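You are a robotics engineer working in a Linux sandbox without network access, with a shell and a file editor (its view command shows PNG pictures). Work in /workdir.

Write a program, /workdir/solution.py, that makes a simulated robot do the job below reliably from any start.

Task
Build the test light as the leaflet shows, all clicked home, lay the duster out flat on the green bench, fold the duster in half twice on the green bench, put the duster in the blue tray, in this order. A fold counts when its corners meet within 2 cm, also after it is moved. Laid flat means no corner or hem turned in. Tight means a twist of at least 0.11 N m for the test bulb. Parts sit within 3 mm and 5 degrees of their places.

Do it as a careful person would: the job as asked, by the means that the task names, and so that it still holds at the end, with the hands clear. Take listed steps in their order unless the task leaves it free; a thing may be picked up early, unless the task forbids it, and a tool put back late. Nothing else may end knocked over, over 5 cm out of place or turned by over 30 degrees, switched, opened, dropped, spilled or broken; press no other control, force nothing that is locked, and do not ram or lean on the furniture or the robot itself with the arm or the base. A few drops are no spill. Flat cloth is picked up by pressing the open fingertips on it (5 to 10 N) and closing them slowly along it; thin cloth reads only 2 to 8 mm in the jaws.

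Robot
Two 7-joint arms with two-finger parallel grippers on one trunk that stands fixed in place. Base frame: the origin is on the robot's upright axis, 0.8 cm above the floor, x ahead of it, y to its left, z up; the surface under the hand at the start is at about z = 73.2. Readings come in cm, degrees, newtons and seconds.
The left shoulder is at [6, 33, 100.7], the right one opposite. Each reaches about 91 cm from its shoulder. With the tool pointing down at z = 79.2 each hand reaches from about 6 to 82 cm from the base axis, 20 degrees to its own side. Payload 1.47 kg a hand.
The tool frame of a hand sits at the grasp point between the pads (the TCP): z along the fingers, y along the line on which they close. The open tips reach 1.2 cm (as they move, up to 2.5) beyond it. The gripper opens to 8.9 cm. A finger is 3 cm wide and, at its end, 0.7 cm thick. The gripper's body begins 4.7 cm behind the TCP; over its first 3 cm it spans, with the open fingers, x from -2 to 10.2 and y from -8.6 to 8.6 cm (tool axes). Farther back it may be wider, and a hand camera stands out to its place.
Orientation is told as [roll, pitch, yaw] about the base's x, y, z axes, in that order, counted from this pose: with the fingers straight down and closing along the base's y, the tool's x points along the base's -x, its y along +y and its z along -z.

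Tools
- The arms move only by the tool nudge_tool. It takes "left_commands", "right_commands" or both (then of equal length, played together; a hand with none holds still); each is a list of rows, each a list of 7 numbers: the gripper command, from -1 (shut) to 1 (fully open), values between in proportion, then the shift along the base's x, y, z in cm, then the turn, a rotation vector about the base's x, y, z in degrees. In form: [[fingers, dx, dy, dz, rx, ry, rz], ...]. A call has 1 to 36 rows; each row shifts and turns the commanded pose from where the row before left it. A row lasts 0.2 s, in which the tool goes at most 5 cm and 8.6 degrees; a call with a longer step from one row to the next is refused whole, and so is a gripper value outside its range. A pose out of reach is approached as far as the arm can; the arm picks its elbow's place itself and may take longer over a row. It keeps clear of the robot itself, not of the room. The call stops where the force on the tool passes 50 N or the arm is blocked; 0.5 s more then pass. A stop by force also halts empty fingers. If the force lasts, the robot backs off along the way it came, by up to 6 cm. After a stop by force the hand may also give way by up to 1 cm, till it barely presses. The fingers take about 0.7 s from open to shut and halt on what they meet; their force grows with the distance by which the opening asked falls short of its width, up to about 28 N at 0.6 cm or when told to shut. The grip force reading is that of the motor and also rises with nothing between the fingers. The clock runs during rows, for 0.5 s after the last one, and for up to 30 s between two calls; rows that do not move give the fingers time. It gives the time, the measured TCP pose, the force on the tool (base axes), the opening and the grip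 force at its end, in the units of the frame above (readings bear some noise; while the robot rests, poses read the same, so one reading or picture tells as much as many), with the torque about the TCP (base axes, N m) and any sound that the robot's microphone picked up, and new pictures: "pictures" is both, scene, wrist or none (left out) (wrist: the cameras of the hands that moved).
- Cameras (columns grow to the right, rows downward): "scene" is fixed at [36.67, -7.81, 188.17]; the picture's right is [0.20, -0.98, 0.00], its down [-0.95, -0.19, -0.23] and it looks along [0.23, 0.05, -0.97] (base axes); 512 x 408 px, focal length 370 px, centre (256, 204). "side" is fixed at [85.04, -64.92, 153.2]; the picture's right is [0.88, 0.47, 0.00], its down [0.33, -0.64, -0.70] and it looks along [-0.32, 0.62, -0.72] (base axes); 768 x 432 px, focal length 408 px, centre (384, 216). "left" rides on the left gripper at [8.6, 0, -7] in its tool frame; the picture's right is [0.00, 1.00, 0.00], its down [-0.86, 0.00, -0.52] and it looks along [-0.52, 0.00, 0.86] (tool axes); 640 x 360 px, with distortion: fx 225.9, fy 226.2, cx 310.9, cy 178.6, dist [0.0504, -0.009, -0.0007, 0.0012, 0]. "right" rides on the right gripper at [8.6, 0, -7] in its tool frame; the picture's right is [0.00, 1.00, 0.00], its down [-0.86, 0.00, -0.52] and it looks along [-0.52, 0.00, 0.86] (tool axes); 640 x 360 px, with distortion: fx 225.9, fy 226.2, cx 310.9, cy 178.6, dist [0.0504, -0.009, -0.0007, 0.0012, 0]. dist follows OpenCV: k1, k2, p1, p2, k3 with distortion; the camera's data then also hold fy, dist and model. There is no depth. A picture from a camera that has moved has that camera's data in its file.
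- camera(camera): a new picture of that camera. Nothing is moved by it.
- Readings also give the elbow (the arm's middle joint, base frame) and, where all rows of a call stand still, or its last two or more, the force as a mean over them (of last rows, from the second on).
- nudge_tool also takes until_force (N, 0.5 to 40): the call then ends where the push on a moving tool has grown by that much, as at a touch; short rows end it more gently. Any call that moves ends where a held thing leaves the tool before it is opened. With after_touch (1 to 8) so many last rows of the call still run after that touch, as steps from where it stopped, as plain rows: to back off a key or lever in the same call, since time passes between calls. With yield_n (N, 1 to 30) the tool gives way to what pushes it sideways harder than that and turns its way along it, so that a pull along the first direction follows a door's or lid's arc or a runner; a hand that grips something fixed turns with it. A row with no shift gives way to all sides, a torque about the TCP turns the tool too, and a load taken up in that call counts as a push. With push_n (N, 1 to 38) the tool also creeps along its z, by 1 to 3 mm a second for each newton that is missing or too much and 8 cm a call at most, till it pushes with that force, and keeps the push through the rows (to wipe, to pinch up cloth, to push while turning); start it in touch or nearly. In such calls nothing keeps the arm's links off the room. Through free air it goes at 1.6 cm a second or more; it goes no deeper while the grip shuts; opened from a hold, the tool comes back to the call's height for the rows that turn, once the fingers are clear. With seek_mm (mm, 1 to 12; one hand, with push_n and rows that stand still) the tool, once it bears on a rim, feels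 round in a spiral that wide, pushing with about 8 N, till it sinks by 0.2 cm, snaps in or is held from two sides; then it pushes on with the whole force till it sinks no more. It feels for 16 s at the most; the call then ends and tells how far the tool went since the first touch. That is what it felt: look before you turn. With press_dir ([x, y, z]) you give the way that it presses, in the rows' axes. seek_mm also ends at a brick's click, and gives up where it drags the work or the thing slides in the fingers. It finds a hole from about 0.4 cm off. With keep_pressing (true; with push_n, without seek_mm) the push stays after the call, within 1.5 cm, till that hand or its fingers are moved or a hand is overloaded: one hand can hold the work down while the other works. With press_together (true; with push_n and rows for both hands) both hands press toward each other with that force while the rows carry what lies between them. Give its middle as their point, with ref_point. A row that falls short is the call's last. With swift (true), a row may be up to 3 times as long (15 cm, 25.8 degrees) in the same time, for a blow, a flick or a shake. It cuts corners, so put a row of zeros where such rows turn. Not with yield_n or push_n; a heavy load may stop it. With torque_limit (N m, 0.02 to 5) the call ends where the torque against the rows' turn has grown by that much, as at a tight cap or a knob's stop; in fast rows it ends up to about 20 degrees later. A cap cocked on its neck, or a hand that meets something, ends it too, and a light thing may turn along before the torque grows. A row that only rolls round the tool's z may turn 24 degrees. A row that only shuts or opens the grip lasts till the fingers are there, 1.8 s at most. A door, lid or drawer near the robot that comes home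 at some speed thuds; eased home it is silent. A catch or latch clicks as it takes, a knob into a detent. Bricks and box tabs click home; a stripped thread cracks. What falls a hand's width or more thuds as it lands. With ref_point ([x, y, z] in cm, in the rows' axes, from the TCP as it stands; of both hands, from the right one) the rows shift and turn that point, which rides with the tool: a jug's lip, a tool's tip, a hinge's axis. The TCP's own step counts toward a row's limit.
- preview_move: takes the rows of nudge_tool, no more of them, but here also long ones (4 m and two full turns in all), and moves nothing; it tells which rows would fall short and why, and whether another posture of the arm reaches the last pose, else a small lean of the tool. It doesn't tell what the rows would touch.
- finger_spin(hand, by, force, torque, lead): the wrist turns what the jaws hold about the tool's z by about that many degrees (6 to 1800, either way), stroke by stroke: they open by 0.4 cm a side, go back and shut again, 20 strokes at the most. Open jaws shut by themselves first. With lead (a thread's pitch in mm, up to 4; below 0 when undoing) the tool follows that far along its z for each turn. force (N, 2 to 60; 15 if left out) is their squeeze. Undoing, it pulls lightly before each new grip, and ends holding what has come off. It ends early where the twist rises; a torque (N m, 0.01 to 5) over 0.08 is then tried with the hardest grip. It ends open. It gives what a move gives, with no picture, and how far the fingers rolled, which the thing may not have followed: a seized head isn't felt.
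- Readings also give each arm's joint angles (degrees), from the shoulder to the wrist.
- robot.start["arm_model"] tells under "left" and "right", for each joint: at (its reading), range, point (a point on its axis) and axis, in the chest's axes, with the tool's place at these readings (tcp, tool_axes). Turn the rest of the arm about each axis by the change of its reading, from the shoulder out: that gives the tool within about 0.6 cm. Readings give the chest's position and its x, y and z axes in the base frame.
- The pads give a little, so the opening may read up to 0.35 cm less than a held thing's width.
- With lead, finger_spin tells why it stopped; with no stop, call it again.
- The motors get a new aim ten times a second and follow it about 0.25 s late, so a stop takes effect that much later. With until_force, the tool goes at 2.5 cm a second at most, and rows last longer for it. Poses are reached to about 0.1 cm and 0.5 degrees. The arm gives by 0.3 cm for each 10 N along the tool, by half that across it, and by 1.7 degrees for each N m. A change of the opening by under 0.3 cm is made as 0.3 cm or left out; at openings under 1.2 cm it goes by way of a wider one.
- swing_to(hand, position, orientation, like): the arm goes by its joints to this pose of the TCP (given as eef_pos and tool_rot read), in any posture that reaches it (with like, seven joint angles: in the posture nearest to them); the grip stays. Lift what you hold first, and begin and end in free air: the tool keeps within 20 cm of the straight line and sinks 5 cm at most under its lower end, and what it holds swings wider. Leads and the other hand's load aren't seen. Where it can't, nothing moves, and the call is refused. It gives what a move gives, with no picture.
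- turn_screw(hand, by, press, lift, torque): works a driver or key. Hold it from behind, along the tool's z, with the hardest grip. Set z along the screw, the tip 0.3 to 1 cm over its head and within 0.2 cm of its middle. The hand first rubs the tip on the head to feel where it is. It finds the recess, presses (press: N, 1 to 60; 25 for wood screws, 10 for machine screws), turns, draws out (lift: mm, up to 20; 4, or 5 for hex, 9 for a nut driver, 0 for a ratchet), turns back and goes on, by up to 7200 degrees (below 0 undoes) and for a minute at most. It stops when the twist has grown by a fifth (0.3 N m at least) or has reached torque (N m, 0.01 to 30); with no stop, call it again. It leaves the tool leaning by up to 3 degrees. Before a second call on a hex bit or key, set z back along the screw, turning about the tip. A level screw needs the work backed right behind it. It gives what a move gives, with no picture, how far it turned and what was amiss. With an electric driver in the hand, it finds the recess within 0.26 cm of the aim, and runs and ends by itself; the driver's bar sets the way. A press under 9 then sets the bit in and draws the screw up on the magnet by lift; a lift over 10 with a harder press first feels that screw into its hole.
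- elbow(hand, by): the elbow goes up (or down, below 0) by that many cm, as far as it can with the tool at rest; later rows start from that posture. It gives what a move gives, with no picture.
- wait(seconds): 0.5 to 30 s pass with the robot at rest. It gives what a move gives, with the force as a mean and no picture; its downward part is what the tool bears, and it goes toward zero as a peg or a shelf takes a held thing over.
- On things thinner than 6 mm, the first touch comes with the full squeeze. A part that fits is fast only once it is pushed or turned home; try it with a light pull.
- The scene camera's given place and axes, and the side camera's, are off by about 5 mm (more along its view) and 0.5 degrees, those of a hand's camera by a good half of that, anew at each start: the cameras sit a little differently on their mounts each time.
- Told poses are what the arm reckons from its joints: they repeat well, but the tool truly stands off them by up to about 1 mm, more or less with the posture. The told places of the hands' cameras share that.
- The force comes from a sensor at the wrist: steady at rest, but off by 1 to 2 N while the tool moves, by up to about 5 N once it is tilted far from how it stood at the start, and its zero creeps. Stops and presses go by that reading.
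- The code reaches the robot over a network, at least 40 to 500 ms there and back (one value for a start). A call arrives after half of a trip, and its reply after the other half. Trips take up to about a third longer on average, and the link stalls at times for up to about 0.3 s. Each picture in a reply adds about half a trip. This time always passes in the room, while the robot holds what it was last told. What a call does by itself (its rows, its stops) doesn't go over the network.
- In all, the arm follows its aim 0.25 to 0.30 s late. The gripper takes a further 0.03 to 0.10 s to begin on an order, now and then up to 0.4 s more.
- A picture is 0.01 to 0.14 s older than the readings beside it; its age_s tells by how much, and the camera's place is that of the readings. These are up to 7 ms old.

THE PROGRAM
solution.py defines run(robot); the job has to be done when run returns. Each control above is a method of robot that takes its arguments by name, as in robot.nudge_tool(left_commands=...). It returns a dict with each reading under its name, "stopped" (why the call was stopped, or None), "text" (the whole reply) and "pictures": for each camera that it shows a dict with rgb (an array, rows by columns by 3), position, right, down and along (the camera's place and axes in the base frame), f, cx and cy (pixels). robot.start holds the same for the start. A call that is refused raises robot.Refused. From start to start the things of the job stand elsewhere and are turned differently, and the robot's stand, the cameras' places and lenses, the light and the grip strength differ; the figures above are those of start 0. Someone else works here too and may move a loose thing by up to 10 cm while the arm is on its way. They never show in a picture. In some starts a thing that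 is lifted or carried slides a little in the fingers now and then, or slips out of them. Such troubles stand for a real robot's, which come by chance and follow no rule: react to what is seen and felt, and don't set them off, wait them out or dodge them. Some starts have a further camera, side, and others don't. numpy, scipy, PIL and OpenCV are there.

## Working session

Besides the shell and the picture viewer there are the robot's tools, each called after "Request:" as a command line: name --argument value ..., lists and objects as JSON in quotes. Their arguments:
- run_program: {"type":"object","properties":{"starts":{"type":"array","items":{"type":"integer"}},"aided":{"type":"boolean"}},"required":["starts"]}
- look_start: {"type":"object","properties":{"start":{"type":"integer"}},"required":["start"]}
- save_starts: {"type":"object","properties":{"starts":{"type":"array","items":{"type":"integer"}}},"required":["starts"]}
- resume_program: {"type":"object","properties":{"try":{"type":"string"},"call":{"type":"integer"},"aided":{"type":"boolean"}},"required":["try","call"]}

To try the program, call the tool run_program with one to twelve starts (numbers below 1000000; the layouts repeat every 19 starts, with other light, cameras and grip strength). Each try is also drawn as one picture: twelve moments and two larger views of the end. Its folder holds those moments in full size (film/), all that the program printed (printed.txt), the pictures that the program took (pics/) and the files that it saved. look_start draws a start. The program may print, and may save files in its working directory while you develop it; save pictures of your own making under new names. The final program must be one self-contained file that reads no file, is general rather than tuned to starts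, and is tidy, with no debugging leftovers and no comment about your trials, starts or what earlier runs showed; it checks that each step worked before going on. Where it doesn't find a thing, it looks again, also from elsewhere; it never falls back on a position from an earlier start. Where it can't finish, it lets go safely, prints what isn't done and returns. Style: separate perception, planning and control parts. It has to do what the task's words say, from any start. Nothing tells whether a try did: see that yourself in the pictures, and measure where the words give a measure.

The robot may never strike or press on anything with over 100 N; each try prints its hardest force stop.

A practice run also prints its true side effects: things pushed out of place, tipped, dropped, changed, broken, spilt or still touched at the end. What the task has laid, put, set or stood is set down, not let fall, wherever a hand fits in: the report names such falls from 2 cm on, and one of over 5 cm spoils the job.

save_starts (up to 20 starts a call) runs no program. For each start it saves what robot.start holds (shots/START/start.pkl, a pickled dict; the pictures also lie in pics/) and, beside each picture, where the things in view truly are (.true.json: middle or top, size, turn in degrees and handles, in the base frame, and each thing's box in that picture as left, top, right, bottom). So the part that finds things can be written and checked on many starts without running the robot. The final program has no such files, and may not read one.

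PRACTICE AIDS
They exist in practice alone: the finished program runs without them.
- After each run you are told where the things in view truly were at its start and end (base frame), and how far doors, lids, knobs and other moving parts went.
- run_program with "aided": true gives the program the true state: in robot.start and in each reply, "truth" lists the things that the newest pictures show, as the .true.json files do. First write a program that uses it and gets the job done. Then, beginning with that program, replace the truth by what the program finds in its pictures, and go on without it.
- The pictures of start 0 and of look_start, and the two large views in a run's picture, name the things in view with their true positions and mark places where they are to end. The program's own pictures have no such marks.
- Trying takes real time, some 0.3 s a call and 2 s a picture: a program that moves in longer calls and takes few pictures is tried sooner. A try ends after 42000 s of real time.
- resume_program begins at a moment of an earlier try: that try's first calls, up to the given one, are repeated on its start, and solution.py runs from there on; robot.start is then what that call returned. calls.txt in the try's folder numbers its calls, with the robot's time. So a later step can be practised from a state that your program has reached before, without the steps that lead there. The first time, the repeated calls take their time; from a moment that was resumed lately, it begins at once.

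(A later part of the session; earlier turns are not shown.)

Request:
run_program --starts '[190,192,193,194,195,196,197,198,199,205,206,208]'

```text
start 190: the program ran to its end; ended at 1148 s after 664 calls; force stops 0; side effects: none; picture: runs/180_start190/film.png
truly, at the start (base frame, cm): skirt ring middle [49.9, 7.2, 75.6], turned -20.0 degrees; bulb holder middle [47.7, -13.7, 76.7], turned -111.0 degrees; test bulb middle [46.7, -5.9, 76.6], turned -150.0 degrees; switch module middle [41.1, -17.2, 75.9], turned -87.0 degrees; fuse bridge middle [73.8, -14.7, 75.4], turned 166.0 degrees; pilot neon middle [56.5, 2.7, 75.4], turned -66.0 degrees; probe terminal middle [74.8, -7.2, 75.4], turned -104.0 degrees; duster middle [63.7, 20.2, 76.6], its own corners [[54.6, 23.7, 74.8], [59.8, 17.1, 74.8], [67.5, 6.4, 75.9], [69.7, 28.3, 74.8]], 32% lying open; green bench top [69.8, -27.5, 74.7], turned -94.0 degrees; blue tray top [60.3, 47.0, 75.1], turned -94.0 degrees; solder reel middle [55.4, -38.4, 79.0], turned -94.0 degrees; folded beige shorts middle [52.0, -40.7, 77.1], turned -93.0 degrees; folded beige shorts middle [50.0, -42.1, 75.5], turned -96.0 degrees; red tape middle [48.3, -46.4, 78.9], turned -94.0 degrees
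truly, at the end (base frame, cm): skirt ring middle [59.1, -2.8, 79.6], turned 53.0 degrees; bulb holder middle [59.1, -2.9, 78.9], turned -37.0 degrees; test bulb middle [59.1, -2.9, 82.7], turned 77.0 degrees; switch module middle [58.7, -8.6, 78.1], turned -94.0 degrees; fuse bridge middle [60.3, -14.0, 78.0], turned 86.0 degrees; pilot neon middle [56.4, -11.9, 78.0], turned -69.0 degrees; probe terminal middle [56.2, -14.9, 78.0], turned -106.0 degrees; duster middle [61.0, 46.2, 75.5], its own corners [[53.6, 41.1, 75.5], [53.6, 41.0, 75.3], [53.5, 40.8, 75.2], [53.7, 41.2, 75.6]], 26% lying open; green bench top [69.8, -27.5, 74.7], turned -94.0 degrees; blue tray top [60.3, 47.0, 75.1], turned -94.0 degrees; red tape middle [48.3, -46.4, 78.9], turned -94.0 degrees; folded beige shorts middle [52.0, -40.7, 77.1], turned -93.0 degrees; solder reel middle [55.4, -38.4, 79.0], turned -94.0 degrees; folded beige shorts middle [50.0, -42.1, 75.5], turned -96.0 degrees; blue tray middle [60.3, 47.0, 76.1], turned -94.0 degrees; dish middle [73.4, -45.8, 75.8], turned -94.0 degrees

start 192: the program ran to its end; ended at 2230 s after 1054 calls; force stops 0; side effects: none; picture: runs/180_start192/film.png
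truly, at the start (base frame, cm): skirt ring middle [35.4, -9.8, 75.4], turned -144.0 degrees; bulb holder middle [39.5, 15.2, 76.5], turned -82.0 degrees; test bulb middle [35.4, 6.1, 76.4], turned 133.0 degrees; switch module middle [51.9, 8.6, 75.7], turned 60.0 degrees; fuse bridge middle [45.9, 11.0, 75.2], turned 31.0 degrees; pilot neon middle [69.4, -6.5, 75.2], turned -53.0 degrees; probe terminal middle [60.6, 12.5, 75.2], turned 27.0 degrees; duster middle [56.8, 24.1, 76.2], its own corners [[51.5, 32.8, 74.6], [51.4, 22.5, 74.6], [57.3, 19.0, 78.1], [66.0, 29.5, 74.6]], 30% lying open; green bench top [62.1, -21.7, 74.5], turned -93.0 degrees; blue tray top [50.8, 52.5, 74.9], turned -93.0 degrees; blue tray middle [50.8, 52.5, 75.9], turned -93.0 degrees; solder reel middle [48.0, -33.0, 78.8], turned -93.0 degrees; folded beige shorts middle [44.7, -35.4, 76.9], turned -92.0 degrees; folded beige shorts middle [42.7, -36.8, 75.3], turned -94.0 degrees; red tape middle [41.1, -41.1, 78.7], turned -93.0 degrees
truly, at the end (base frame, cm): skirt ring middle [50.8, 2.6, 79.4], turned -53.0 degrees; bulb holder middle [50.8, 2.6, 78.7], turned 11.0 degrees; test bulb middle [50.8, 2.6, 82.5], turned -142.0 degrees; switch module middle [50.5, -3.1, 77.9], turned -93.0 degrees; fuse bridge middle [52.3, -8.4, 77.8], turned -93.0 degrees; pilot neon middle [48.4, -6.4, 77.8], turned -99.0 degrees; probe terminal middle [48.2, -9.4, 77.8], turned 105.0 degrees; duster middle [43.5, 28.5, 74.8], its own corners [[43.1, 42.7, 74.6], [42.7, 42.8, 74.6], [54.5, 19.1, 74.6], [54.5, 19.0, 74.7]], 41% lying open; green bench top [62.1, -21.7, 74.5], turned -93.0 degrees; blue tray top [50.8, 52.5, 74.9], turned -93.0 degrees; red tape middle [41.1, -41.1, 78.7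], turned -93.0 degrees; solder reel middle [48.0, -33.0, 78.8], turned -93.0 degrees; folded beige shorts middle [44.7, -35.4, 76.9], turned -92.0 degrees; folded beige shorts middle [42.7, -36.8, 75.3], turned -94.0 degrees; blue tray middle [50.8, 52.5, 75.9], turned -93.0 degrees; dish middle [66.2, -39.9, 75.6], turned -93.0 degrees
The probe terminal: it isn't in the fingers; looking again.
Stopped because the duster won't take its shape. Not done: lay the duster flat, fold it twice and put it in the tray; check the catches.

start 193: the program ran to its end; ended at 1181 s after 655 calls; force stops 0; side effects: none; picture: runs/180_start193/film.png
truly, at the start (base frame, cm): skirt ring middle [37.4, -26.3, 73.9], turned 69.0 degrees; bulb holder middle [42.4, 4.3, 75.0], turned -37.0 degrees; test bulb middle [54.0, -4.7, 74.9], turned 40.0 degrees; switch module middle [44.3, -7.7, 74.2], turned 173.0 degrees; fuse bridge middle [34.6, -18.3, 73.7], turned -163.0 degrees; pilot neon middle [31.3, -12.6, 73.7], turned -121.0 degrees; probe terminal middle [61.7, -35.2, 73.7], turned 73.0 degrees; duster middle [46.4, 14.1, 75.0], its own corners [[43.4, 23.8, 73.1], [40.3, 14.0, 73.1], [46.2, 12.5, 76.3], [56.0, 15.1, 73.2]], 27% lying open; green bench top [59.1, -35.8, 73.0], turned -97.0 degrees; blue tray top [53.3, 39.0, 73.4], turned -97.0 degrees; solder reel middle [44.3, -46.0, 77.3], turned -97.0 degrees; folded beige shorts middle [40.7, -48.2, 75.4], turned -96.0 degrees; folded beige shorts middle [38.7, -49.4, 73.8], turned -98.0 degrees; dish middle [61.9, -54.2, 74.1], turned -97.0 degrees; red tape middle [36.8, -53.7, 77.2], turned -97.0 degrees; blue tray middle [53.3, 39.0, 74.4], turned -97.0 degrees
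truly, at the end (base frame, cm): skirt ring middle [49.7, -10.7, 77.9], turned 178.0 degrees; bulb holder middle [49.6, -10.8, 77.2], turned 56.0 degrees; test bulb middle [49.6, -10.8, 81.0], turned 119.0 degrees; switch module middle [48.9, -16.4, 76.4], turned -97.0 degrees; fuse bridge middle [50.3, -21.9, 76.3], turned 83.0 degrees; pilot neon middle [46.5, -19.6, 76.3], turned -111.0 degrees; probe terminal middle [46.2, -22.6, 76.3], turned 5.0 degrees; duster middle [54.2, 39.7, 73.7], its own corners [[47.7, 46.2, 73.6], [47.5, 46.0, 73.6], [47.6, 46.4, 73.5], [47.8, 45.7, 73.8]], 26% lying open; green bench top [59.1, -35.8, 73.0], turned -97.0 degrees; blue tray top [53.3, 39.0, 73.4], turned -97.0 degrees; red tape middle [36.8, -53.7, 77.2], turned -97.0 degrees; solder reel middle [44.3, -46.0, 77.3], turned -97.0 degrees; folded beige shorts middle [40.7, -48.2, 75.4], turned -96.0 degrees; folded beige shorts middle [38.7, -49.4, 73.8], turned -98.0 degrees; blue tray middle [53.3, 39.0, 74.4], turned -97.0 degrees; dish middle [61.9, -54.2, 74.1], turned -97.0 degrees

start 194: the program ran to its end; ended at 1237 s after 656 calls; force stops 0; side effects: none; picture: runs/180_start194/film.png
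truly, at the start (base frame, cm): skirt ring middle [35.9, -24.2, 74.2], turned 78.0 degrees; bulb holder middle [42.2, 2.9, 75.3], turned -35.0 degrees; test bulb middle [66.7, 3.6, 75.2], turned 118.0 degrees; switch module middle [43.8, -22.6, 74.4], turned 171.0 degrees; fuse bridge middle [38.2, -12.1, 74.0], turned -1.0 degrees; pilot neon middle [37.5, -6.5, 74.0], turned 15.0 degrees; probe terminal middle [57.4, -13.9, 74.0], turned 80.0 degrees; duster middle [56.2, 17.5, 75.0], its own corners [[49.1, 25.4, 73.5], [50.8, 15.9, 73.4], [56.4, 13.4, 76.7], [62.1, 22.8, 73.3]], 27% lying open; green bench top [63.7, -33.4, 73.3], turned -93.0 degrees; blue tray top [51.9, 40.6, 73.7], turned -93.0 degrees; solder reel middle [49.6, -44.8, 77.6], turned -93.0 degrees; folded beige shorts middle [46.3, -47.3, 75.7], turned -91.0 degrees; folded beige shorts middle [44.3, -48.7, 74.0], turned -94.0 degrees; red tape middle [42.8, -53.0, 77.5], turned -93.0 degrees; blue tray middle [51.9, 40.6, 74.7], turned -93.0 degrees
truly, at the end (base frame, cm): skirt ring middle [52.3, -9.2, 78.2], turned 169.0 degrees; bulb holder middle [52.2, -9.2, 77.5], turned 58.0 degrees; test bulb middle [52.2, -9.2, 81.2], turned 127.0 degrees; switch module middle [52.0, -14.9, 76.6], turned 88.0 degrees; fuse bridge middle [53.7, -20.3, 76.6], turned 88.0 degrees; pilot neon middle [49.8, -18.3, 76.5], turned 105.0 degrees; probe terminal middle [49.7, -21.3, 76.6], turned -149.0 degrees; duster middle [51.2, 40.2, 74.0], its own corners [[57.8, 33.5, 74.2], [58.0, 33.4, 73.8], [58.0, 34.4, 73.8], [58.1, 35.3, 73.7]], 26% lying open; green bench top [63.7, -33.4, 73.3], turned -93.0 degrees; blue tray top [51.9, 40.6, 73.7], turned -93.0 degrees; red tape middle [42.8, -53.0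, 77.5], turned -93.0 degrees; blue tray middle [51.9, 40.6, 74.7], turned -93.0 degrees; folded beige shorts middle [46.3, -47.3, 75.7], turned -91.0 degrees; solder reel middle [49.6, -44.8, 77.6], turned -93.0 degrees; folded beige shorts middle [44.3, -48.7, 74.0], turned -94.0 degrees; dish middle [67.9, -51.7, 74.4], turned -93.0 degrees

start 195: the program ran to its end; ended at 1137 s after 620 calls; force stops 0; side effects: none; picture: runs/180_start195/film.png
truly, at the start (base frame, cm): skirt ring middle [34.1, -12.0, 74.2], turned -160.0 degrees; bulb holder middle [29.0, -4.1, 75.3], turned -80.0 degrees; test bulb middle [33.4, 5.0, 75.2], turned -70.0 degrees; switch module middle [57.0, -8.7, 74.5], turned -85.0 degrees; fuse bridge middle [56.2, 11.4, 74.0], turned 114.0 degrees; pilot neon middle [35.3, -5.8, 74.0], turned -128.0 degrees; probe terminal middle [56.9, -20.8, 74.0], turned -84.0 degrees; duster middle [44.5, 18.4, 75.1], its own corners [[37.2, 25.3, 75.2], [37.8, 15.9, 73.4], [40.6, 6.2, 76.1], [52.0, 22.4, 73.4]], 33% lying open; green bench top [56.7, -27.3, 73.3], turned -94.0 degrees; blue tray top [46.3, 47.0, 73.7], turned -94.0 degrees; solder reel middle [42.4, -38.4, 77.6], turned -94.0 degrees; folded beige shorts middle [39.0, -40.8, 75.7], turned -92.0 degrees; folded beige shorts middle [37.1, -42.1, 74.1], turned -95.0 degrees; leaflet middle [73.6, -11.8, 86.6], turned -103.0 degrees; red tape middle [35.4, -46.5, 77.5], turned -94.0 degrees; blue tray middle [46.3, 47.0, 74.7], turned -94.0 degrees
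truly, at the end (base frame, cm): skirt ring middle [45.7, -2.8, 78.2], turned -69.0 degrees; bulb holder middle [45.7, -2.9, 77.5], turned 10.0 degrees; test bulb middle [45.7, -2.9, 81.2], turned 132.0 degrees; switch module middle [45.3, -8.5, 76.7], turned -94.0 degrees; fuse bridge middle [47.0, -14.0, 76.6], turned 86.0 degrees; pilot neon middle [43.1, -11.9, 76.6], turned -64.0 degrees; probe terminal middle [42.9, -14.9, 76.6], turned -43.0 degrees; duster middle [47.2, 46.2, 74.0], its own corners [[39.9, 41.4, 73.9], [39.8, 41.0, 74.0], [39.6, 41.1, 74.0], [39.9, 40.9, 73.8]], 26% lying open; green bench top [56.7, -27.3, 73.3], turned -94.0 degrees; blue tray top [46.3, 47.0, 73.7], turned -94.0 degrees; red tape middle [35.4, -46.5, 77.5], turned -94.0 degrees; solder reel middle [42.4, -38.4, 77.6], turned -94.0 degrees; blue tray middle [46.3, 47.0, 74.7], turned -94.0 degrees; folded beige shorts middle [39.0, -40.8, 75.7], turned -92.0 degrees; folded beige shorts middle [37.1, -42.1, 74.1], turned -95.0 degrees; dish middle [60.5, -45.6, 74.4], turned -94.0 degrees

start 196: the program ran to its end; ended at 1163 s after 661 calls; force stops 0; side effects: none; picture: runs/180_start196/film.png
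truly, at the start (base frame, cm): skirt ring middle [47.5, -4.3, 74.4], turned 3.0 degrees; bulb holder middle [40.4, -2.6, 75.5], turned -11.0 degrees; test bulb middle [72.0, 1.7, 75.4], turned 21.0 degrees; switch module middle [41.1, -23.0, 74.7], turned 96.0 degrees; fuse bridge middle [62.0, 1.8, 74.2], turned -10.0 degrees; pilot neon middle [47.3, 10.0, 74.2], turned 140.0 degrees; probe terminal middle [36.1, -18.9, 74.2], turned -36.0 degrees; duster middle [52.6, 18.7, 75.4], its own corners [[45.4, 25.4, 73.6], [49.7, 16.0, 73.7], [53.0, 5.6, 77.1], [63.3, 25.9, 73.6]], 36% lying open; green bench top [67.9, -27.5, 73.5], turned -87.0 degrees; blue tray top [49.5, 45.3, 73.9], turned -87.0 degrees; solder reel middle [55.0, -40.1, 77.8], turned -87.0 degrees; folded beige shorts middle [51.9, -42.8, 75.9], turned -86.0 degrees; folded beige shorts middle [50.1, -44.4, 74.3], turned -89.0 degrees; blue tray middle [49.5, 45.3, 74.9], turned -87.0 degrees; red tape middle [48.9, -48.9, 77.7], turned -87.0 degrees
truly, at the end (base frame, cm): skirt ring middle [54.3, -4.4, 78.4], turned 93.0 degrees; bulb holder middle [54.3, -4.4, 77.7], turned 79.0 degrees; test bulb middle [54.3, -4.4, 81.5], turned 149.0 degrees; switch module middle [54.6, -10.1, 76.9], turned -87.0 degrees; fuse bridge middle [56.9, -15.3, 76.8], turned 93.0 degrees; pilot neon middle [52.8, -13.7, 76.8], turned -139.0 degrees; probe terminal middle [52.9, -16.6, 76.8], turned -157.0 degrees; duster middle [50.4, 46.2, 74.2], its own corners [[43.1, 51.7, 74.2], [42.5, 50.6, 74.1], [42.3, 51.5, 74.0], [42.8, 50.7, 74.3]], 26% lying open; green bench top [67.9, -27.5, 73.5], turned -87.0 degrees; blue tray top [49.5, 45.3, 73.9], turned -87.0 degrees; red tape middle [48.9, -48.9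, 77.7], turned -87.0 degrees; blue tray middle [49.5, 45.3, 74.9], turned -87.0 degrees; folded beige shorts middle [51.9, -42.8, 75.9], turned -86.0 degrees; folded beige shorts middle [50.1, -44.4, 74.3], turned -89.0 degrees; solder reel middle [55.0, -40.1, 77.8], turned -87.0 degrees; grey shorts middle [59.0, -84.4, 76.9], its own corners (two of the hem, then the upper outer ends) [[54.4, -83.5, 73.7], [55.9, -96.5, 73.7], [66.3, -95.9, 74.1], [68.2, -80.9, 73.7]], the middle of its top edge [61.4, -91.8, 73.7], 18% lying open
The probe terminal: it has moved; looking again.

start 197: the program ran to its end; ended at 1250 s after 665 calls; force stops 0; side effects: none; picture: runs/180_start197/film.png
truly, at the start (base frame, cm): skirt ring middle [47.0, 3.4, 74.9], turned 119.0 degrees; bulb holder middle [46.3, -4.8, 76.0], turned 66.0 degrees; test bulb middle [66.3, 1.5, 75.8], turned -125.0 degrees; switch module middle [52.9, -5.7, 75.1], turned 42.0 degrees; fuse bridge middle [78.1, -13.1, 74.7], turned 59.0 degrees; pilot neon middle [70.1, -20.6, 74.7], turned -152.0 degrees; probe terminal middle [70.7, -11.9, 74.7], turned -110.0 degrees; duster middle [55.4, 21.6, 75.8], its own corners [[44.8, 24.7, 74.1], [52.3, 17.6, 74.1], [59.9, 9.3, 75.2], [58.6, 29.7, 74.1]], 32% lying open; green bench top [77.3, -24.1, 74.0], turned -79.0 degrees; blue tray top [48.9, 45.3, 74.4], turned -79.0 degrees; solder reel middle [66.2, -38.4, 78.3], turned -79.0 degrees; folded beige shorts middle [63.5, -41.6, 76.4], turned -78.0 degrees; folded beige shorts middle [61.9, -43.4, 74.7], turned -81.0 degrees; red tape middle [61.4, -48.0, 78.1], turned -79.0 degrees; blue tray middle [48.9, 45.3, 75.4], turned -79.0 degrees
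truly, at the end (base frame, cm): skirt ring middle [60.6, -3.2, 78.9], turned -150.0 degrees; bulb holder middle [60.6, -3.1, 78.2], turned 158.0 degrees; test bulb middle [60.6, -3.1, 81.9], turned 98.0 degrees; switch module middle [61.6, -8.8, 77.3], turned 101.0 degrees; fuse bridge middle [64.6, -13.6, 77.3], turned 101.0 degrees; pilot neon middle [60.3, -12.6, 77.2], turned 76.0 degrees; probe terminal middle [60.9, -15.5, 77.3], turned -97.0 degrees; duster middle [48.2, 44.2, 74.7], its own corners [[56.2, 39.6, 74.4], [56.4, 39.7, 74.5], [56.4, 39.9, 74.7], [56.4, 40.4, 74.4]], 26% lying open; green bench top [77.3, -24.1, 74.0], turned -79.0 degrees; blue tray top [48.9, 45.3, 74.4], turned -79.0 degrees; blue tray middle [48.9, 45.3, 75.4], turned -79.0 degrees; red tape middle [61.4, -48.0, 78.1], turned -79.0 degrees; folded beige shorts middle [63.5, -41.6, 76.4], turned -78.0 degrees; folded beige shorts middle [61.9, -43.4, 74.7], turned -81.0 degrees; solder reel middle [66.2, -38.4, 78.3], turned -79.0 degrees
The duster: its hem wasn't caught well; looking again.

start 198: the program ran to its end; ended at 1382 s after 670 calls; force stops 0; side effects: none; picture: runs/180_start198/film.png
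truly, at the start (base frame, cm): skirt ring middle [42.4, 8.3, 74.7], turned 146.0 degrees; bulb holder middle [40.4, -16.6, 75.8], turned 95.0 degrees; test bulb middle [59.8, -1.3, 75.8], turned 77.0 degrees; switch module middle [43.1, -6.5, 75.0], turned -167.0 degrees; fuse bridge middle [72.6, -8.3, 74.5], turned -174.0 degrees; pilot neon middle [74.3, -25.4, 74.5], turned -142.0 degrees; probe terminal middle [64.0, 7.9, 74.5], turned -40.0 degrees; duster middle [51.1, 13.9, 75.7], its own corners [[43.7, 21.1, 73.9], [48.2, 12.1, 74.0], [53.3, 9.7, 76.9], [55.9, 21.2, 73.9]], 29% lying open; green bench top [66.9, -23.2, 73.8], turned -88.0 degrees; blue tray top [48.8, 49.6, 74.2], turned -88.0 degrees; red tape middle [47.7, -44.5, 78.0], turned -88.0 degrees; grey shorts middle [57.6, -80.1, 77.2], its own corners (two of the hem, then the upper outer ends) [[53.0, -79.2, 74.0], [54.5, -92.1, 74.0], [64.9, -91.6, 74.4], [66.8, -76.7, 74.0]], the middle of its top edge [60.0, -87.5, 74.0], 18% lying open; folded beige shorts middle [50.7, -38.4, 76.2], turned -86.0 degrees; solder reel middle [53.9, -35.7, 78.1], turned -88.0 degrees; folded beige shorts middle [48.9, -40.0, 74.6], turned -89.0 degrees; dish middle [72.6, -41.0, 74.9], turned -88.0 degrees
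truly, at the end (base frame, cm): skirt ring middle [53.3, -0.1, 78.7], turned -145.0 degrees; bulb holder middle [53.3, -0.1, 78.0], turned 165.0 degrees; test bulb middle [53.3, -0.1, 81.8], turned 67.0 degrees; switch module middle [53.6, -5.7, 77.2], turned -88.0 degrees; fuse bridge middle [55.8, -10.9, 77.1], turned 93.0 degrees; pilot neon middle [51.8, -9.3, 77.1], turned 104.0 degrees; probe terminal middle [51.9, -12.3, 77.1], turned -19.0 degrees; duster middle [49.8, 48.2, 74.5], its own corners [[42.0, 43.1, 74.5], [42.2, 43.5, 74.4], [42.0, 43.2, 74.3], [42.0, 43.5, 74.7]], 26% lying open; green bench top [66.9, -23.2, 73.8], turned -88.0 degrees; blue tray top [48.8, 49.6, 74.2], turned -88.0 degrees; red tape middle [47.7, -44.5, 78.0], turned -88.0 degrees; blue tray middle [48.8, 49.6, 75.2], turned -88.0 degrees; folded beige shorts middle [50.7, -38.4, 76.2], turned -86.0 degrees; solder reel middle [53.9, -35.7, 78.1], turned -88.0 degrees; folded beige shorts middle [48.9, -40.0, 74.6], turned -89.0 degrees; dish middle [72.6, -41.0, 74.9], turned -88.0 degrees

start 199: the program ran to its end; ended at 1553 s after 819 calls; force stops 0; side effects: none; picture: runs/180_start199/film.png
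truly, at the start (base frame, cm): skirt ring middle [46.0, -1.6, 75.8], turned -144.0 degrees; bulb holder middle [36.9, -9.4, 76.9], turned 153.0 degrees; test bulb middle [67.5, -9.0, 76.9], turned -64.0 degrees; switch module middle [44.0, 12.4, 76.1], turned -145.0 degrees; fuse bridge middle [73.1, -0.4, 75.6], turned 132.0 degrees; pilot neon middle [60.5, -20.3, 75.6], turned 128.0 degrees; probe terminal middle [68.5, -22.6, 75.6], turned 56.0 degrees; duster middle [60.7, 22.8, 76.8], its own corners [[53.8, 29.5, 75.7], [56.8, 21.3, 75.2], [60.6, 17.7, 78.4], [65.5, 29.3, 75.0]], 26% lying open; green bench top [63.3, -26.4, 74.9], turned -104.0 degrees; blue tray top [66.3, 48.5, 75.3], turned -104.0 degrees; solder reel middle [47.3, -34.9, 79.3], turned -104.0 degrees; folded beige shorts middle [43.5, -36.6, 77.3], turned -103.0 degrees; folded beige shorts middle [41.4, -37.6, 75.7], turned -105.0 degrees; red tape middle [39.0, -41.6, 79.1], turned -104.0 degrees
truly, at the end (base frame, cm): skirt ring middle [56.8, -0.5, 79.8], turned -73.0 degrees; bulb holder middle [56.8, -0.4, 79.1], turned -131.0 degrees; test bulb middle [56.8, -0.4, 82.9], turned 123.0 degrees; switch module middle [55.5, -6.0, 78.3], turned 76.0 degrees; fuse bridge middle [56.1, -11.6, 78.2], turned -103.0 degrees; pilot neon middle [52.7, -8.9, 78.2], turned 12.0 degrees; probe terminal middle [52.0, -11.8, 78.2], turned 155.0 degrees; duster middle [67.2, 47.8, 75.6], its own corners [[59.2, 43.9, 75.6], [58.9, 44.1, 75.5], [58.6, 43.6, 75.4], [59.1, 45.0, 75.7]], 26% lying open; green bench top [63.3, -26.4, 74.9], turned -104.0 degrees; blue tray top [66.3, 48.5, 75.3], turned -104.0 degrees; red tape middle [39.0, -41.6, 79.1], turned -104.0 degrees; solder reel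 middle [47.3, -34.9, 79.3], turned -104.0 degrees; folded beige shorts middle [43.5, -36.6, 77.3], turned -103.0 degrees; folded beige shorts middle [41.4, -37.6, 75.7], turned -105.0 degrees; dish middle [63.9, -45.1, 76.0], turned -104.0 degrees; blue tray middle [66.3, 48.5, 76.3], turned -104.0 degrees
The probe terminal: it isn't in the fingers; looking again.

start 205: the program ran to its end; ended at 1294 s after 677 calls; force stops 0; side effects: none; picture: runs/180_start205/film.png
truly, at the start (base frame, cm): skirt ring middle [40.3, -15.8, 75.5], turned 154.0 degrees; bulb holder middle [47.6, -15.0, 76.6], turned 41.0 degrees; test bulb middle [71.5, -17.4, 76.5], turned -80.0 degrees; switch module middle [42.3, 3.6, 75.7], turned 33.0 degrees; fuse bridge middle [72.3, 3.3, 75.3], turned 74.0 degrees; pilot neon middle [53.0, -0.2, 75.3], turned -151.0 degrees; probe terminal middle [78.1, 6.5, 75.3], turned 135.0 degrees; duster middle [60.0, 13.0, 76.7], its own corners [[52.1, 18.4, 74.6], [55.0, 9.6, 74.7], [57.7, 8.0, 79.4], [62.5, 18.9, 74.6]], 23% lying open; green bench top [68.7, -27.0, 74.6], turned -97.0 degrees; blue tray top [62.6, 47.8, 75.0], turned -97.0 degrees; solder reel middle [53.9, -37.3, 78.9], turned -97.0 degrees; folded beige shorts middle [50.4, -39.4, 77.0], turned -96.0 degrees; folded beige shorts middle [48.3, -40.7, 75.3], turned -98.0 degrees; blue tray middle [62.6, 47.8, 76.0], turned -97.0 degrees; red tape middle [46.4, -44.9, 78.7], turned -97.0 degrees
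truly, at the end (base frame, cm): skirt ring middle [59.2, -1.9, 79.5], turned -116.0 degrees; bulb holder middle [59.2, -2.0, 78.8], turned 130.0 degrees; test bulb middle [59.2, -2.0, 82.5], turned 93.0 degrees; switch module middle [58.5, -7.6, 77.9], turned -97.0 degrees; fuse bridge middle [59.8, -13.1, 77.9], turned 83.0 degrees; pilot neon middle [56.1, -10.9, 77.8], turned 122.0 degrees; probe terminal middle [55.7, -13.8, 77.9], turned -22.0 degrees; duster middle [63.5, 46.9, 75.2], its own corners [[55.5, 42.3, 75.4], [55.5, 42.4, 75.3], [55.3, 42.4, 75.0], [55.8, 42.6, 75.6]], 26% lying open; green bench top [68.7, -27.0, 74.6], turned -97.0 degrees; blue tray top [62.6, 47.8, 75.0], turned -97.0 degrees; red tape middle [46.4, -44.9, 78.7], turned -97.0 degrees; folded beige shorts middle [50.4, -39.4, 77.0], turned -96.0 degrees; solder reel middle [53.9, -37.3, 78.9], turned -97.0 degrees; folded beige shorts middle [48.3, -40.7, 75.3], turned -98.0 degrees; blue tray middle [62.6, 47.8, 76.0], turned -97.0 degrees; dish middle [71.6, -45.4, 75.7], turned -97.0 degrees
The fuse bridge: it isn't in the fingers; looking again.
The pilot neon: it isn't in the fingers; looking again.

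start 206: the program ran to its end; ended at 1876 s after 889 calls; force stops 0; side effects: none; picture: runs/180_start206/film.png
truly, at the start (base frame, cm): skirt ring middle [36.4, 0.4, 74.7], turned -64.0 degrees; bulb holder middle [54.6, 24.3, 75.8], turned 142.0 degrees; test bulb middle [41.4, 13.3, 75.7], turned 180.0 degrees; switch module middle [35.3, 30.5, 75.0], turned 71.0 degrees; fuse bridge middle [44.9, 21.2, 74.5], turned 59.0 degrees; pilot neon middle [65.0, 25.9, 74.5], turned 72.0 degrees; probe terminal middle [67.9, 19.6, 74.5], turned -24.0 degrees; duster middle [48.5, 39.1, 75.4], its own corners [[38.8, 40.5, 73.9], [46.3, 34.9, 73.9], [50.8, 37.5, 76.9], [50.8, 50.3, 74.1]], 29% lying open; green bench top [67.2, -4.9, 73.8], turned -78.0 degrees; blue tray top [36.8, 63.7, 74.2], turned -78.0 degrees; solder reel middle [56.6, -19.5, 78.1], turned -78.0 degrees; folded beige shorts middle [54.0, -22.7, 76.2], turned -76.0 degrees; blue tray middle [36.8, 63.7, 75.2], turned -78.0 degrees; folded beige shorts middle [52.5, -24.5, 74.6], turned -79.0 degrees; red tape middle [52.1, -29.2, 78.0], turned -78.0 degrees
truly, at the end (base frame, cm): skirt ring middle [49.9, 15.5, 78.7], turned 17.0 degrees; bulb holder middle [49.9, 15.6, 78.0], turned -134.0 degrees; test bulb middle [49.9, 15.6, 81.7], turned 110.0 degrees; switch module middle [51.2, 10.0, 77.2], turned -78.0 degrees; fuse bridge middle [54.3, 5.3, 77.1], turned -78.0 degrees; pilot neon middle [50.0, 6.2, 77.1], turned -136.0 degrees; probe terminal middle [50.6, 3.3, 77.1], turned 62.0 degrees; duster middle [37.5, 62.8, 74.5], its own corners [[31.6, 56.1, 74.5], [31.6, 55.8, 74.4], [31.5, 55.7, 74.3], [31.5, 56.3, 74.6]], 26% lying open; green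 bench top [67.2, -4.9, 73.8], turned -78.0 degrees; blue tray top [36.8, 63.7, 74.2], turned -78.0 degrees; red tape middle [52.1, -29.2, 78.0], turned -78.0 degrees; blue tray middle [36.8, 63.7, 75.2], turned -78.0 degrees; folded beige shorts middle [54.0, -22.7, 76.2], turned -76.0 degrees; folded beige shorts middle [52.5, -24.5, 74.6], turned -79.0 degrees; solder reel middle [56.6, -19.5, 78.1], turned -78.0 degrees; dish middle [76.0, -21.4, 74.9], turned -78.0 degrees
The probe terminal: it isn't in the fingers; looking again.
The probe terminal: there is no way to take it; looking again.
The probe terminal: swing_to was refused: it found no way there; nothing moved; looking again.
The duster: the arm falls short; looking again.

start 208: the program ran to its end; ended at 1057 s after 600 calls; force stops 0; side effects: none; picture: runs/180_start208/film.png
truly, at the start (base frame, cm): skirt ring middle [39.2, -20.0, 75.4], turned -164.0 degrees; bulb holder middle [57.1, -4.7, 76.5], turned -81.0 degrees; test bulb middle [68.7, -20.5, 76.4], turned -95.0 degrees; switch module middle [51.4, -2.7, 75.7], turned 167.0 degrees; fuse bridge middle [40.7, -5.2, 75.2], turned -162.0 degrees; pilot neon middle [46.8, -15.8, 75.2], turned 110.0 degrees; probe terminal middle [62.4, -30.7, 75.2], turned 97.0 degrees; duster middle [58.7, 15.2, 76.5], its own corners [[51.6, 22.6, 74.6], [53.3, 13.7, 74.6], [58.7, 11.4, 77.7], [65.3, 20.8, 74.6]], 26% lying open; green bench top [66.4, -36.7, 74.5], turned -98.0 degrees; blue tray top [62.1, 38.2, 74.9], turned -98.0 degrees; solder reel middle [51.3, -46.6, 78.8], turned -98.0 degrees; blue tray middle [62.1, 38.2, 75.9], turned -98.0 degrees; folded beige shorts middle [47.8, -48.7, 76.9], turned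 -97.0 degrees; folded beige shorts middle [45.7, -49.9, 75.3], turned -100.0 degrees; red tape middle [43.7, -54.1, 78.7], turned -98.0 degrees
truly, at the end (base frame, cm): skirt ring middle [57.4, -11.4, 79.4], turned -73.0 degrees; bulb holder middle [57.4, -11.4, 78.7], turned 10.0 degrees; test bulb middle [57.4, -11.4, 82.5], turned 34.0 degrees; switch module middle [56.6, -17.1, 77.9], turned -98.0 degrees; fuse bridge middle [57.8, -22.6, 77.8], turned -98.0 degrees; pilot neon middle [54.1, -20.3, 77.8], turned -91.0 degrees; probe terminal middle [53.7, -23.2, 77.8], turned -177.0 degrees; duster middle [62.9, 39.0, 75.2], its own corners [[56.6, 45.6, 75.2], [56.6, 45.6, 75.1], [56.5, 45.9, 75.0], [56.5, 45.4, 75.3]], 26% lying open; green bench top [66.4, -36.7, 74.5], turned -98.0 degrees; blue tray top [62.1, 38.2, 74.9], turned -98.0 degrees; red tape middle [43.7, -54.1, 78.7], turned -98.0 degrees; folded beige shorts middle [47.8, -48.7, 76.9], turned -97.0 degrees; blue tray middle [62.1, 38.2, 75.9], turned -98.0 degrees; solder reel middle [51.3, -46.6, 78.8], turned -98.0 degrees; folded beige shorts middle [45.7, -49.9, 75.3], turned -100.0 degrees; dish middle [68.8, -55.2, 75.6], turned -98.0 degrees
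```

View /workdir/runs/180_start192/film.png

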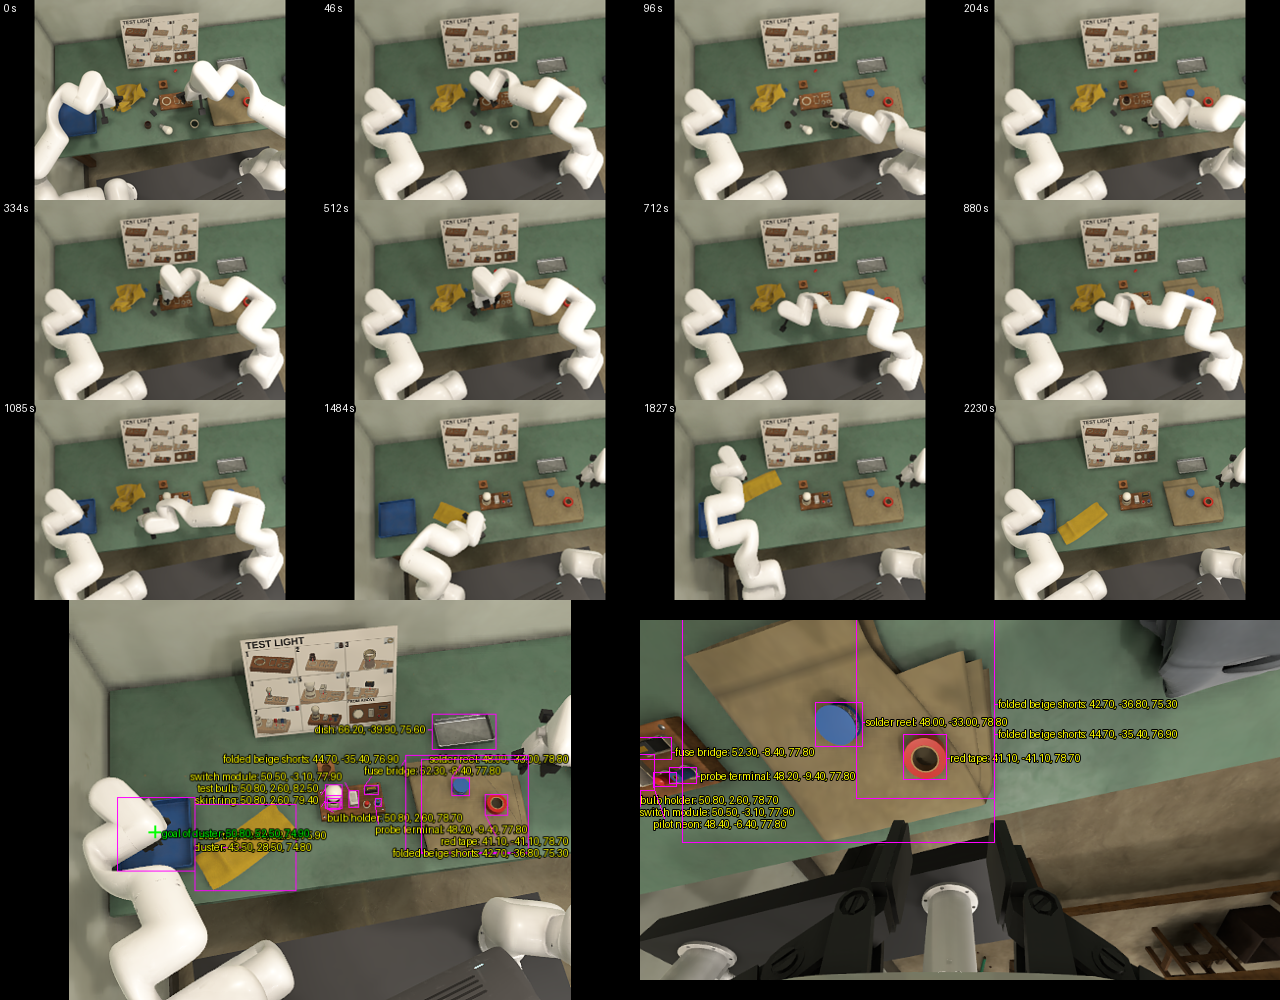

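```bash
cd /workdir; cat src/30_cloth.py; cat > dev/ct.py <<'E'
# top views of the duster from a clean run's left pictures: python dev/ct.py 180:192 first last
import sys; sys.path.insert(0,'dev')
from col import *
r=sys.argv[1]; k=int(r.split(':')[1]); F=true_frame(shot_truth(k%19)); F[2,3]=float(sys.argv[2]); a,b=map(int,sys.argv[3:5]); ims=[]
for f in sorted(glob.glob('runs/%s/pics/*_left.png'%r.replace(':','_start')),key=lambda f:int(f.split('/')[-1].split('_')[0])):
    n=int(f.split('/')[-1].split('_')[0])
    if not a<=n<=b: continue
    v=pv(f).placed_in(F); c=np.array([-3,28]); im=v.sample(v.rgb,at_height(grid(c-26,c+26-.325,.325),.2))[::-1,::-1,::-1].copy()[:160,:160].copy(); cv2.putText(im,str(n),(3,155),0,.45,(255,255,255),1); ims.append(im)
while len(ims)%8: ims.append(0*ims[0])
cv2.imwrite('m.png',np.vstack([np.hstack(ims[i:i+8]) for i in range(0,len(ims),8)]))
E
python dev/ct.py 180:192 74.5 600 860
```

```text
class Outline:
    """The outline of the duster or the tray, seen from above."""

    CELL = 0.125

    def __init__(self, places, patch, seen):
        contour = max(cv2.findContours(patch.astype(np.uint8), cv2.RETR_EXTERNAL, cv2.CHAIN_APPROX_NONE)[0], key=len)[:, 0]
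        disc = (length(grid((-2.5, -2.5), (2.5, 2.5), self.CELL)) <= 2.5).astype(np.float32)
        edge = contour[:, 1], contour[:, 0]
        self.points, self.middle, self.area = places[edge], places[patch].mean(0), patch.sum() * self.CELL ** 2
        self.hidden = self.points[~ndimage.binary_erosion(seen, iterations=4, border_value=1)[edge]]
        sums = cv2.filter2D(at_height(places, 1) * patch[..., None], -1, disc / disc.sum())[edge]
        self.sharpness = 1 - 2 * sums[:, 2]
        self.inward = unit(sums[:, :2] / sums[:, 2:] - self.points)
        self.yaw = cv2.minAreaRect(self.points.astype(np.float32))[2]

    @classmethod
    def find(cls, views, colour, height, low, high):
        """The largest patch of that colour within the rectangle, or None."""
        places = grid(low, high, cls.CELL)
        points = at_height(places, height)
        own = sum(view.sample(view.colours[colour], points) for view in views)
        seen = sum(view.sample(view.unhidden, points) for view in views)
        patches, count = ndimage.label(ndimage.binary_opening(own > 0.5 * seen))
        sizes = np.bincount(patches.ravel())[1:] * cls.CELL ** 2
        if not count or sizes.max() < 40:
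            return None
        return cls(places, ndimage.binary_fill_holes(patches == np.argmax(sizes) + 1), seen > 0.5)

    def axes(self, direction=(1, 0)):
        """The direction of the sides that is nearest to the given one, and the one to the left of it."""
        yaw = self.yaw + 90 * np.round((bearing(direction) - self.yaw) / 90)
        return heading(np.array([yaw, yaw + 90]))

    def corners(self, direction=(1, 0)):
        """The corners as seen along that direction, indexed [behind or ahead, left or right]."""
        diagonals = np.array([[(-1, 1), (-1, -1)], [(1, 1), (1, -1)]]) @ self.axes(direction)
        return self.points[np.argmax(diagonals @ self.points.T, -1)]

    def corner_near(self, place, direction):
        """The corner within 9 cm of the place that points in that direction, or None."""
        near = self.points[length(self.points - place) < 9]
        return near[np.argmax(near @ direction)] if len(near) else None

    def spans(self, direction=(1, 0)):
        """Where the outline begins and ends along that direction, from its middle, in six lanes from left to right."""
        along, across = self.axes(direction) @ (self.points - self.middle).T
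        lanes = np.linspace(across.max() - 2.2, across.min() + 2.2, 6)
        return np.array([np.percentile(along[np.abs(across - lane) < 0.5], (25, 75)) for lane in lanes])

    def ends(self, direction, least):
        """The middles of the side behind and of the side ahead. They are `least` apart even if the side behind droops."""
        behind, ahead = np.median(self.spans(direction), 0)
        return self.middle + np.outer((min(behind, ahead - least), ahead), self.axes(direction)[0])

    def is_seen_in(self, view, colour):
        """Whether the view shows the outline where it was, be it thin or thick there."""
        inside, outside = (np.array([at_height(self.points + self.inward * depth, z) for z in (0, 1.2)]) for depth in (0.7, -0.9))
        wrong = view.sample(view.colours["green"], inside).min(0) + view.sample(view.colours[colour], outside).min(0)
        return wrong.sum() < 0.2 * view.sample(view.unhidden, inside[0]).sum() + 1


def is_flat(duster, allowance):
    """Whether the duster has its full size everywhere and four sharp corners. The allowance is for corners that curl."""
    if duster.area < 0.945 * DUSTER_SIDE ** 2:
        return False
    widths = np.diff([duster.spans(axis) for axis in duster.axes()])
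    sharpness = [duster.sharpness[length(duster.points - corner) < 0.6].max() for corner in duster.corners().reshape(4, 2)]
    return widths.min() > 0.955 * DUSTER_SIDE and min(sharpness) > 0.33 - 0.05 * allowance


def is_folded(duster, folds):
    """Whether the duster has the shape that the folds give it; each is the direction in which its crease lies."""
    sizes = np.array([DUSTER_SIDE / 2, DUSTER_SIDE / len(folds)])
    if abs(duster.area / sizes.prod() - 1) > 0.2:
        return False
    excess = np.diff([duster.spans(axis) for axis in duster.axes(folds[0])])[..., 0] - sizes[:, None]
    return np.median(excess, 1).min() > -2 and excess.max() < 2
```

View /workdir/m.png

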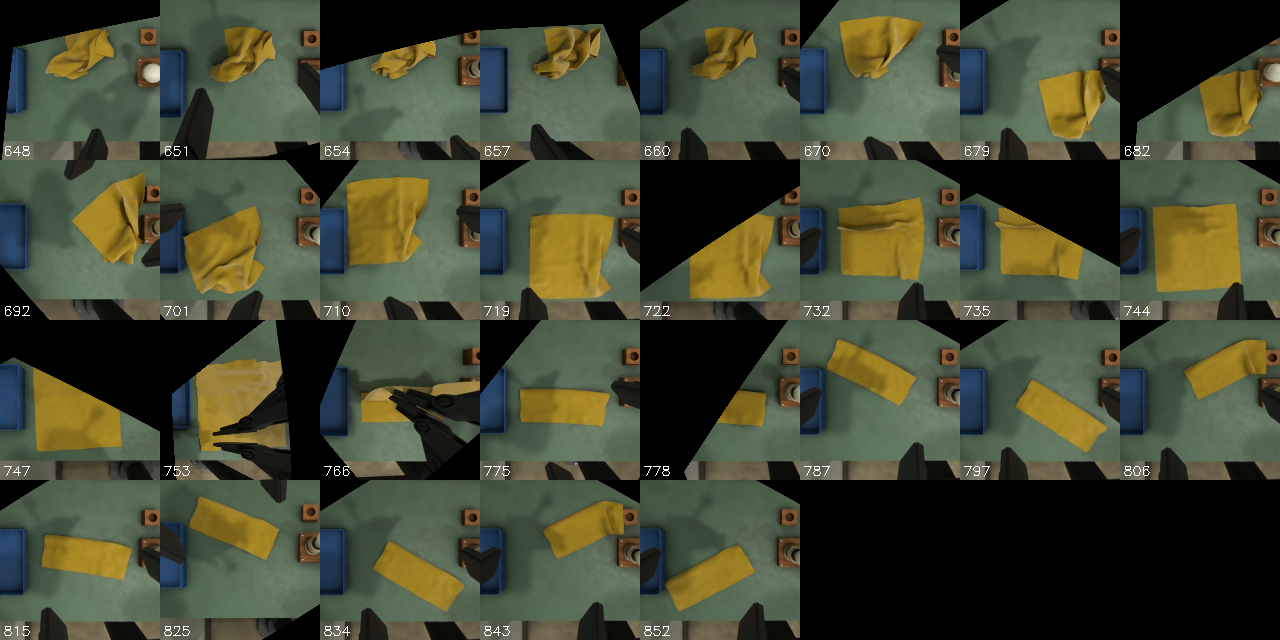

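```bash
cd /workdir && ls runs/180_start192/pics/ | grep -E "^7[5-8].*png" | tr '\n' ' '; python - <<'E'
import cv2,numpy as np
d='runs/180_start192/pics/'
cv2.imwrite('m.png',np.vstack([np.hstack([cv2.imread(d+f) for f in r]) for r in (('766_left.png','767_right.png'),('775_left.png','815_left.png'))]))
E
sed -n 753,772p runs/180_start192/calls.txt | tr '\n' ';'; grep -h " hem #" runs/1[4-7]?_*/log.txt | grep "\]\] \[" | awk '{print $4,$5,$6,$7,$8,$9,$10}' | tr -d '[],' | awk '{printf "%s/%s:%s ", $1,$3,$5}'
```

```text
753_left.png 766_left.png 767_right.png 775_left.png 778_left.png 787_left.png 753 1560.1 s nudge_tool;754 1562.1 s swing_to;755 1564.0 s nudge_tool;756 1565.4 s wait;757 1565.9 s camera;758 1571.0 s swing_to;759 1573.2 s nudge_tool;760 1574.7 s nudge_tool;761 1578.5 s nudge_tool;762 1580.1 s nudge_tool;763 1582.7 s swing_to;764 1585.6 s nudge_tool;765 1587.0 s wait;766 1587.4 s camera;767 1607.1 s swing_to;768 1609.1 s nudge_tool;769 1610.6 s nudge_tool;770 1615.0 s nudge_tool;771 1616.7 s nudge_tool;772 1619.2 s swing_to;-19./-4.2:-3.1 -9./-0.6:0.0 -6./0.2:1.6 -6./-0.0:-0.0 -19./-3.3:-3.3 -13./-1.2:0.4 -6./-0.6:0.5 -9./-0.8:0.2 -5./0.5:0.7 -9./-2.9:-0.9 -9./-1.2:-0.6 -8./-0.1:1.0 -8./-0.4:0.8 -8./1.1:2.1 -8./-0.7:0.9 -8./-1.3:0.1 -8./-1.1:-0.5 -8./-0.9:0.0 -8./-1.4:1.0 -8./0.6:1.9 -8./-0.5:1.9 -15./2.5:1.5 -7./-1.4:-1.1 -8./2.2:2.5 -7./-2.0:0.9 -8./1.5:2.6 -12./3.2:1.9 -7./-0.5:0.5 -4./-0.6:1.1 -7./3.8:2.8 -8./0.9:2.1 -15./1.6:1.1 -7./-1.1:-1.6 -7./0.4:-1.5 -7./-1.5:-2.0 -4./-0.2:1.5 -0./-0.4:0.9 -7./-2.1:-2.5 -8./4.0:2.5 -7./2.0:-0.1 -12./0.6:2.2 -7./-0.2:-1.4 -7./-3.0:-0.3 -12./2.3:2.6 -4./0.9:0.9 -7./-1.4:-0.8 -12./0.1:1.1 -12./-0.1:0.8 -12./1.6:1.1 -7./-0.4:-0.4 -7./-1.5:-0.2 -7./0.9:-0.9 -12./0.0:0.8 -12./0.9:1.6 -7./-1.1:-0.5 -7./0.5:1.5 -12./1.1:1.9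 -4./1.0:1.9 -12./-0.5:1.6 -12./-0.1:1.5 -12./-0.8:-0.2 -8./2.7:0.9 -7./-0.0:-0.1 -4./-2.0:-0.9 -12./-1.1:1.1 -12./1.0:1.0 -7./-0.5:-0.6 -7./-0.7:-1.5 -7./-1.7:-0.5 -7./-4.8:-2.2 -12./4.0:2.4 -8./3.3:2.0 -12./2.0:2.4 -7./-4.0:-0.9 -12./-0.1:1.0 -12./1.0:3.1 -12./0.8:2.0 -7./-0.8:-0.2 -7./-1.8:-2.1 -4./-0.4:1.1 -12./1.8:1.8 -7./-1.4:0.1 -7./0.2:1.4 -15./0.9:1.8 -4./0.8:2.5 3./1.0:-0.1 -0./1.5:1.4 -0./1.1:1.5 -0./2.6:2.0 -0./2.9:2.6 -12./0.5:1.5 -15./2.9:1.6 -7./-1.7:-1.1 -7./-1.1:-1.2 -4./1.0:1.8 
```

View /workdir/m.png

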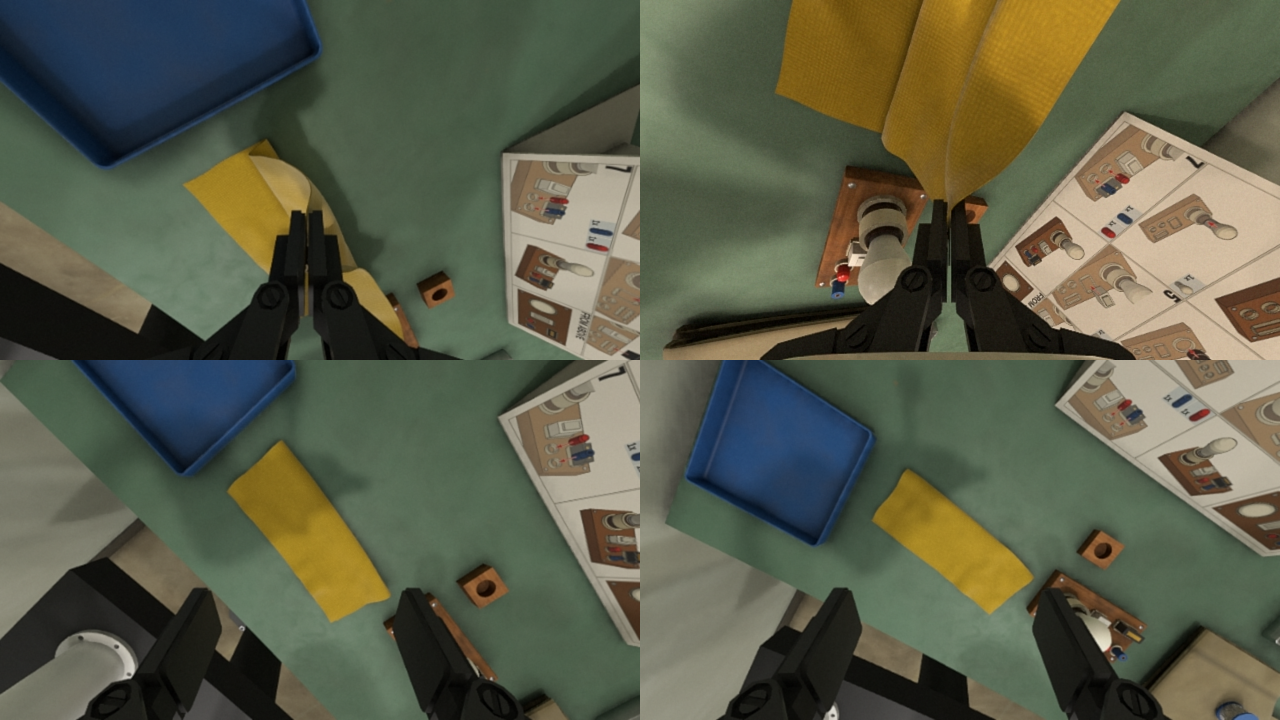

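```bash
cd /workdir && python dev/ct.py 180:199 74.9 715 900; cp m.png /tmp/m1.png; python dev/ct.py 180:206 73.8 700 900; python - <<'E'
import cv2,numpy as np
cv2.imwrite('m.png',np.vstack([cv2.imread('/tmp/m1.png'),cv2.imread('m.png')]))
E
```

```text
(no output)
```

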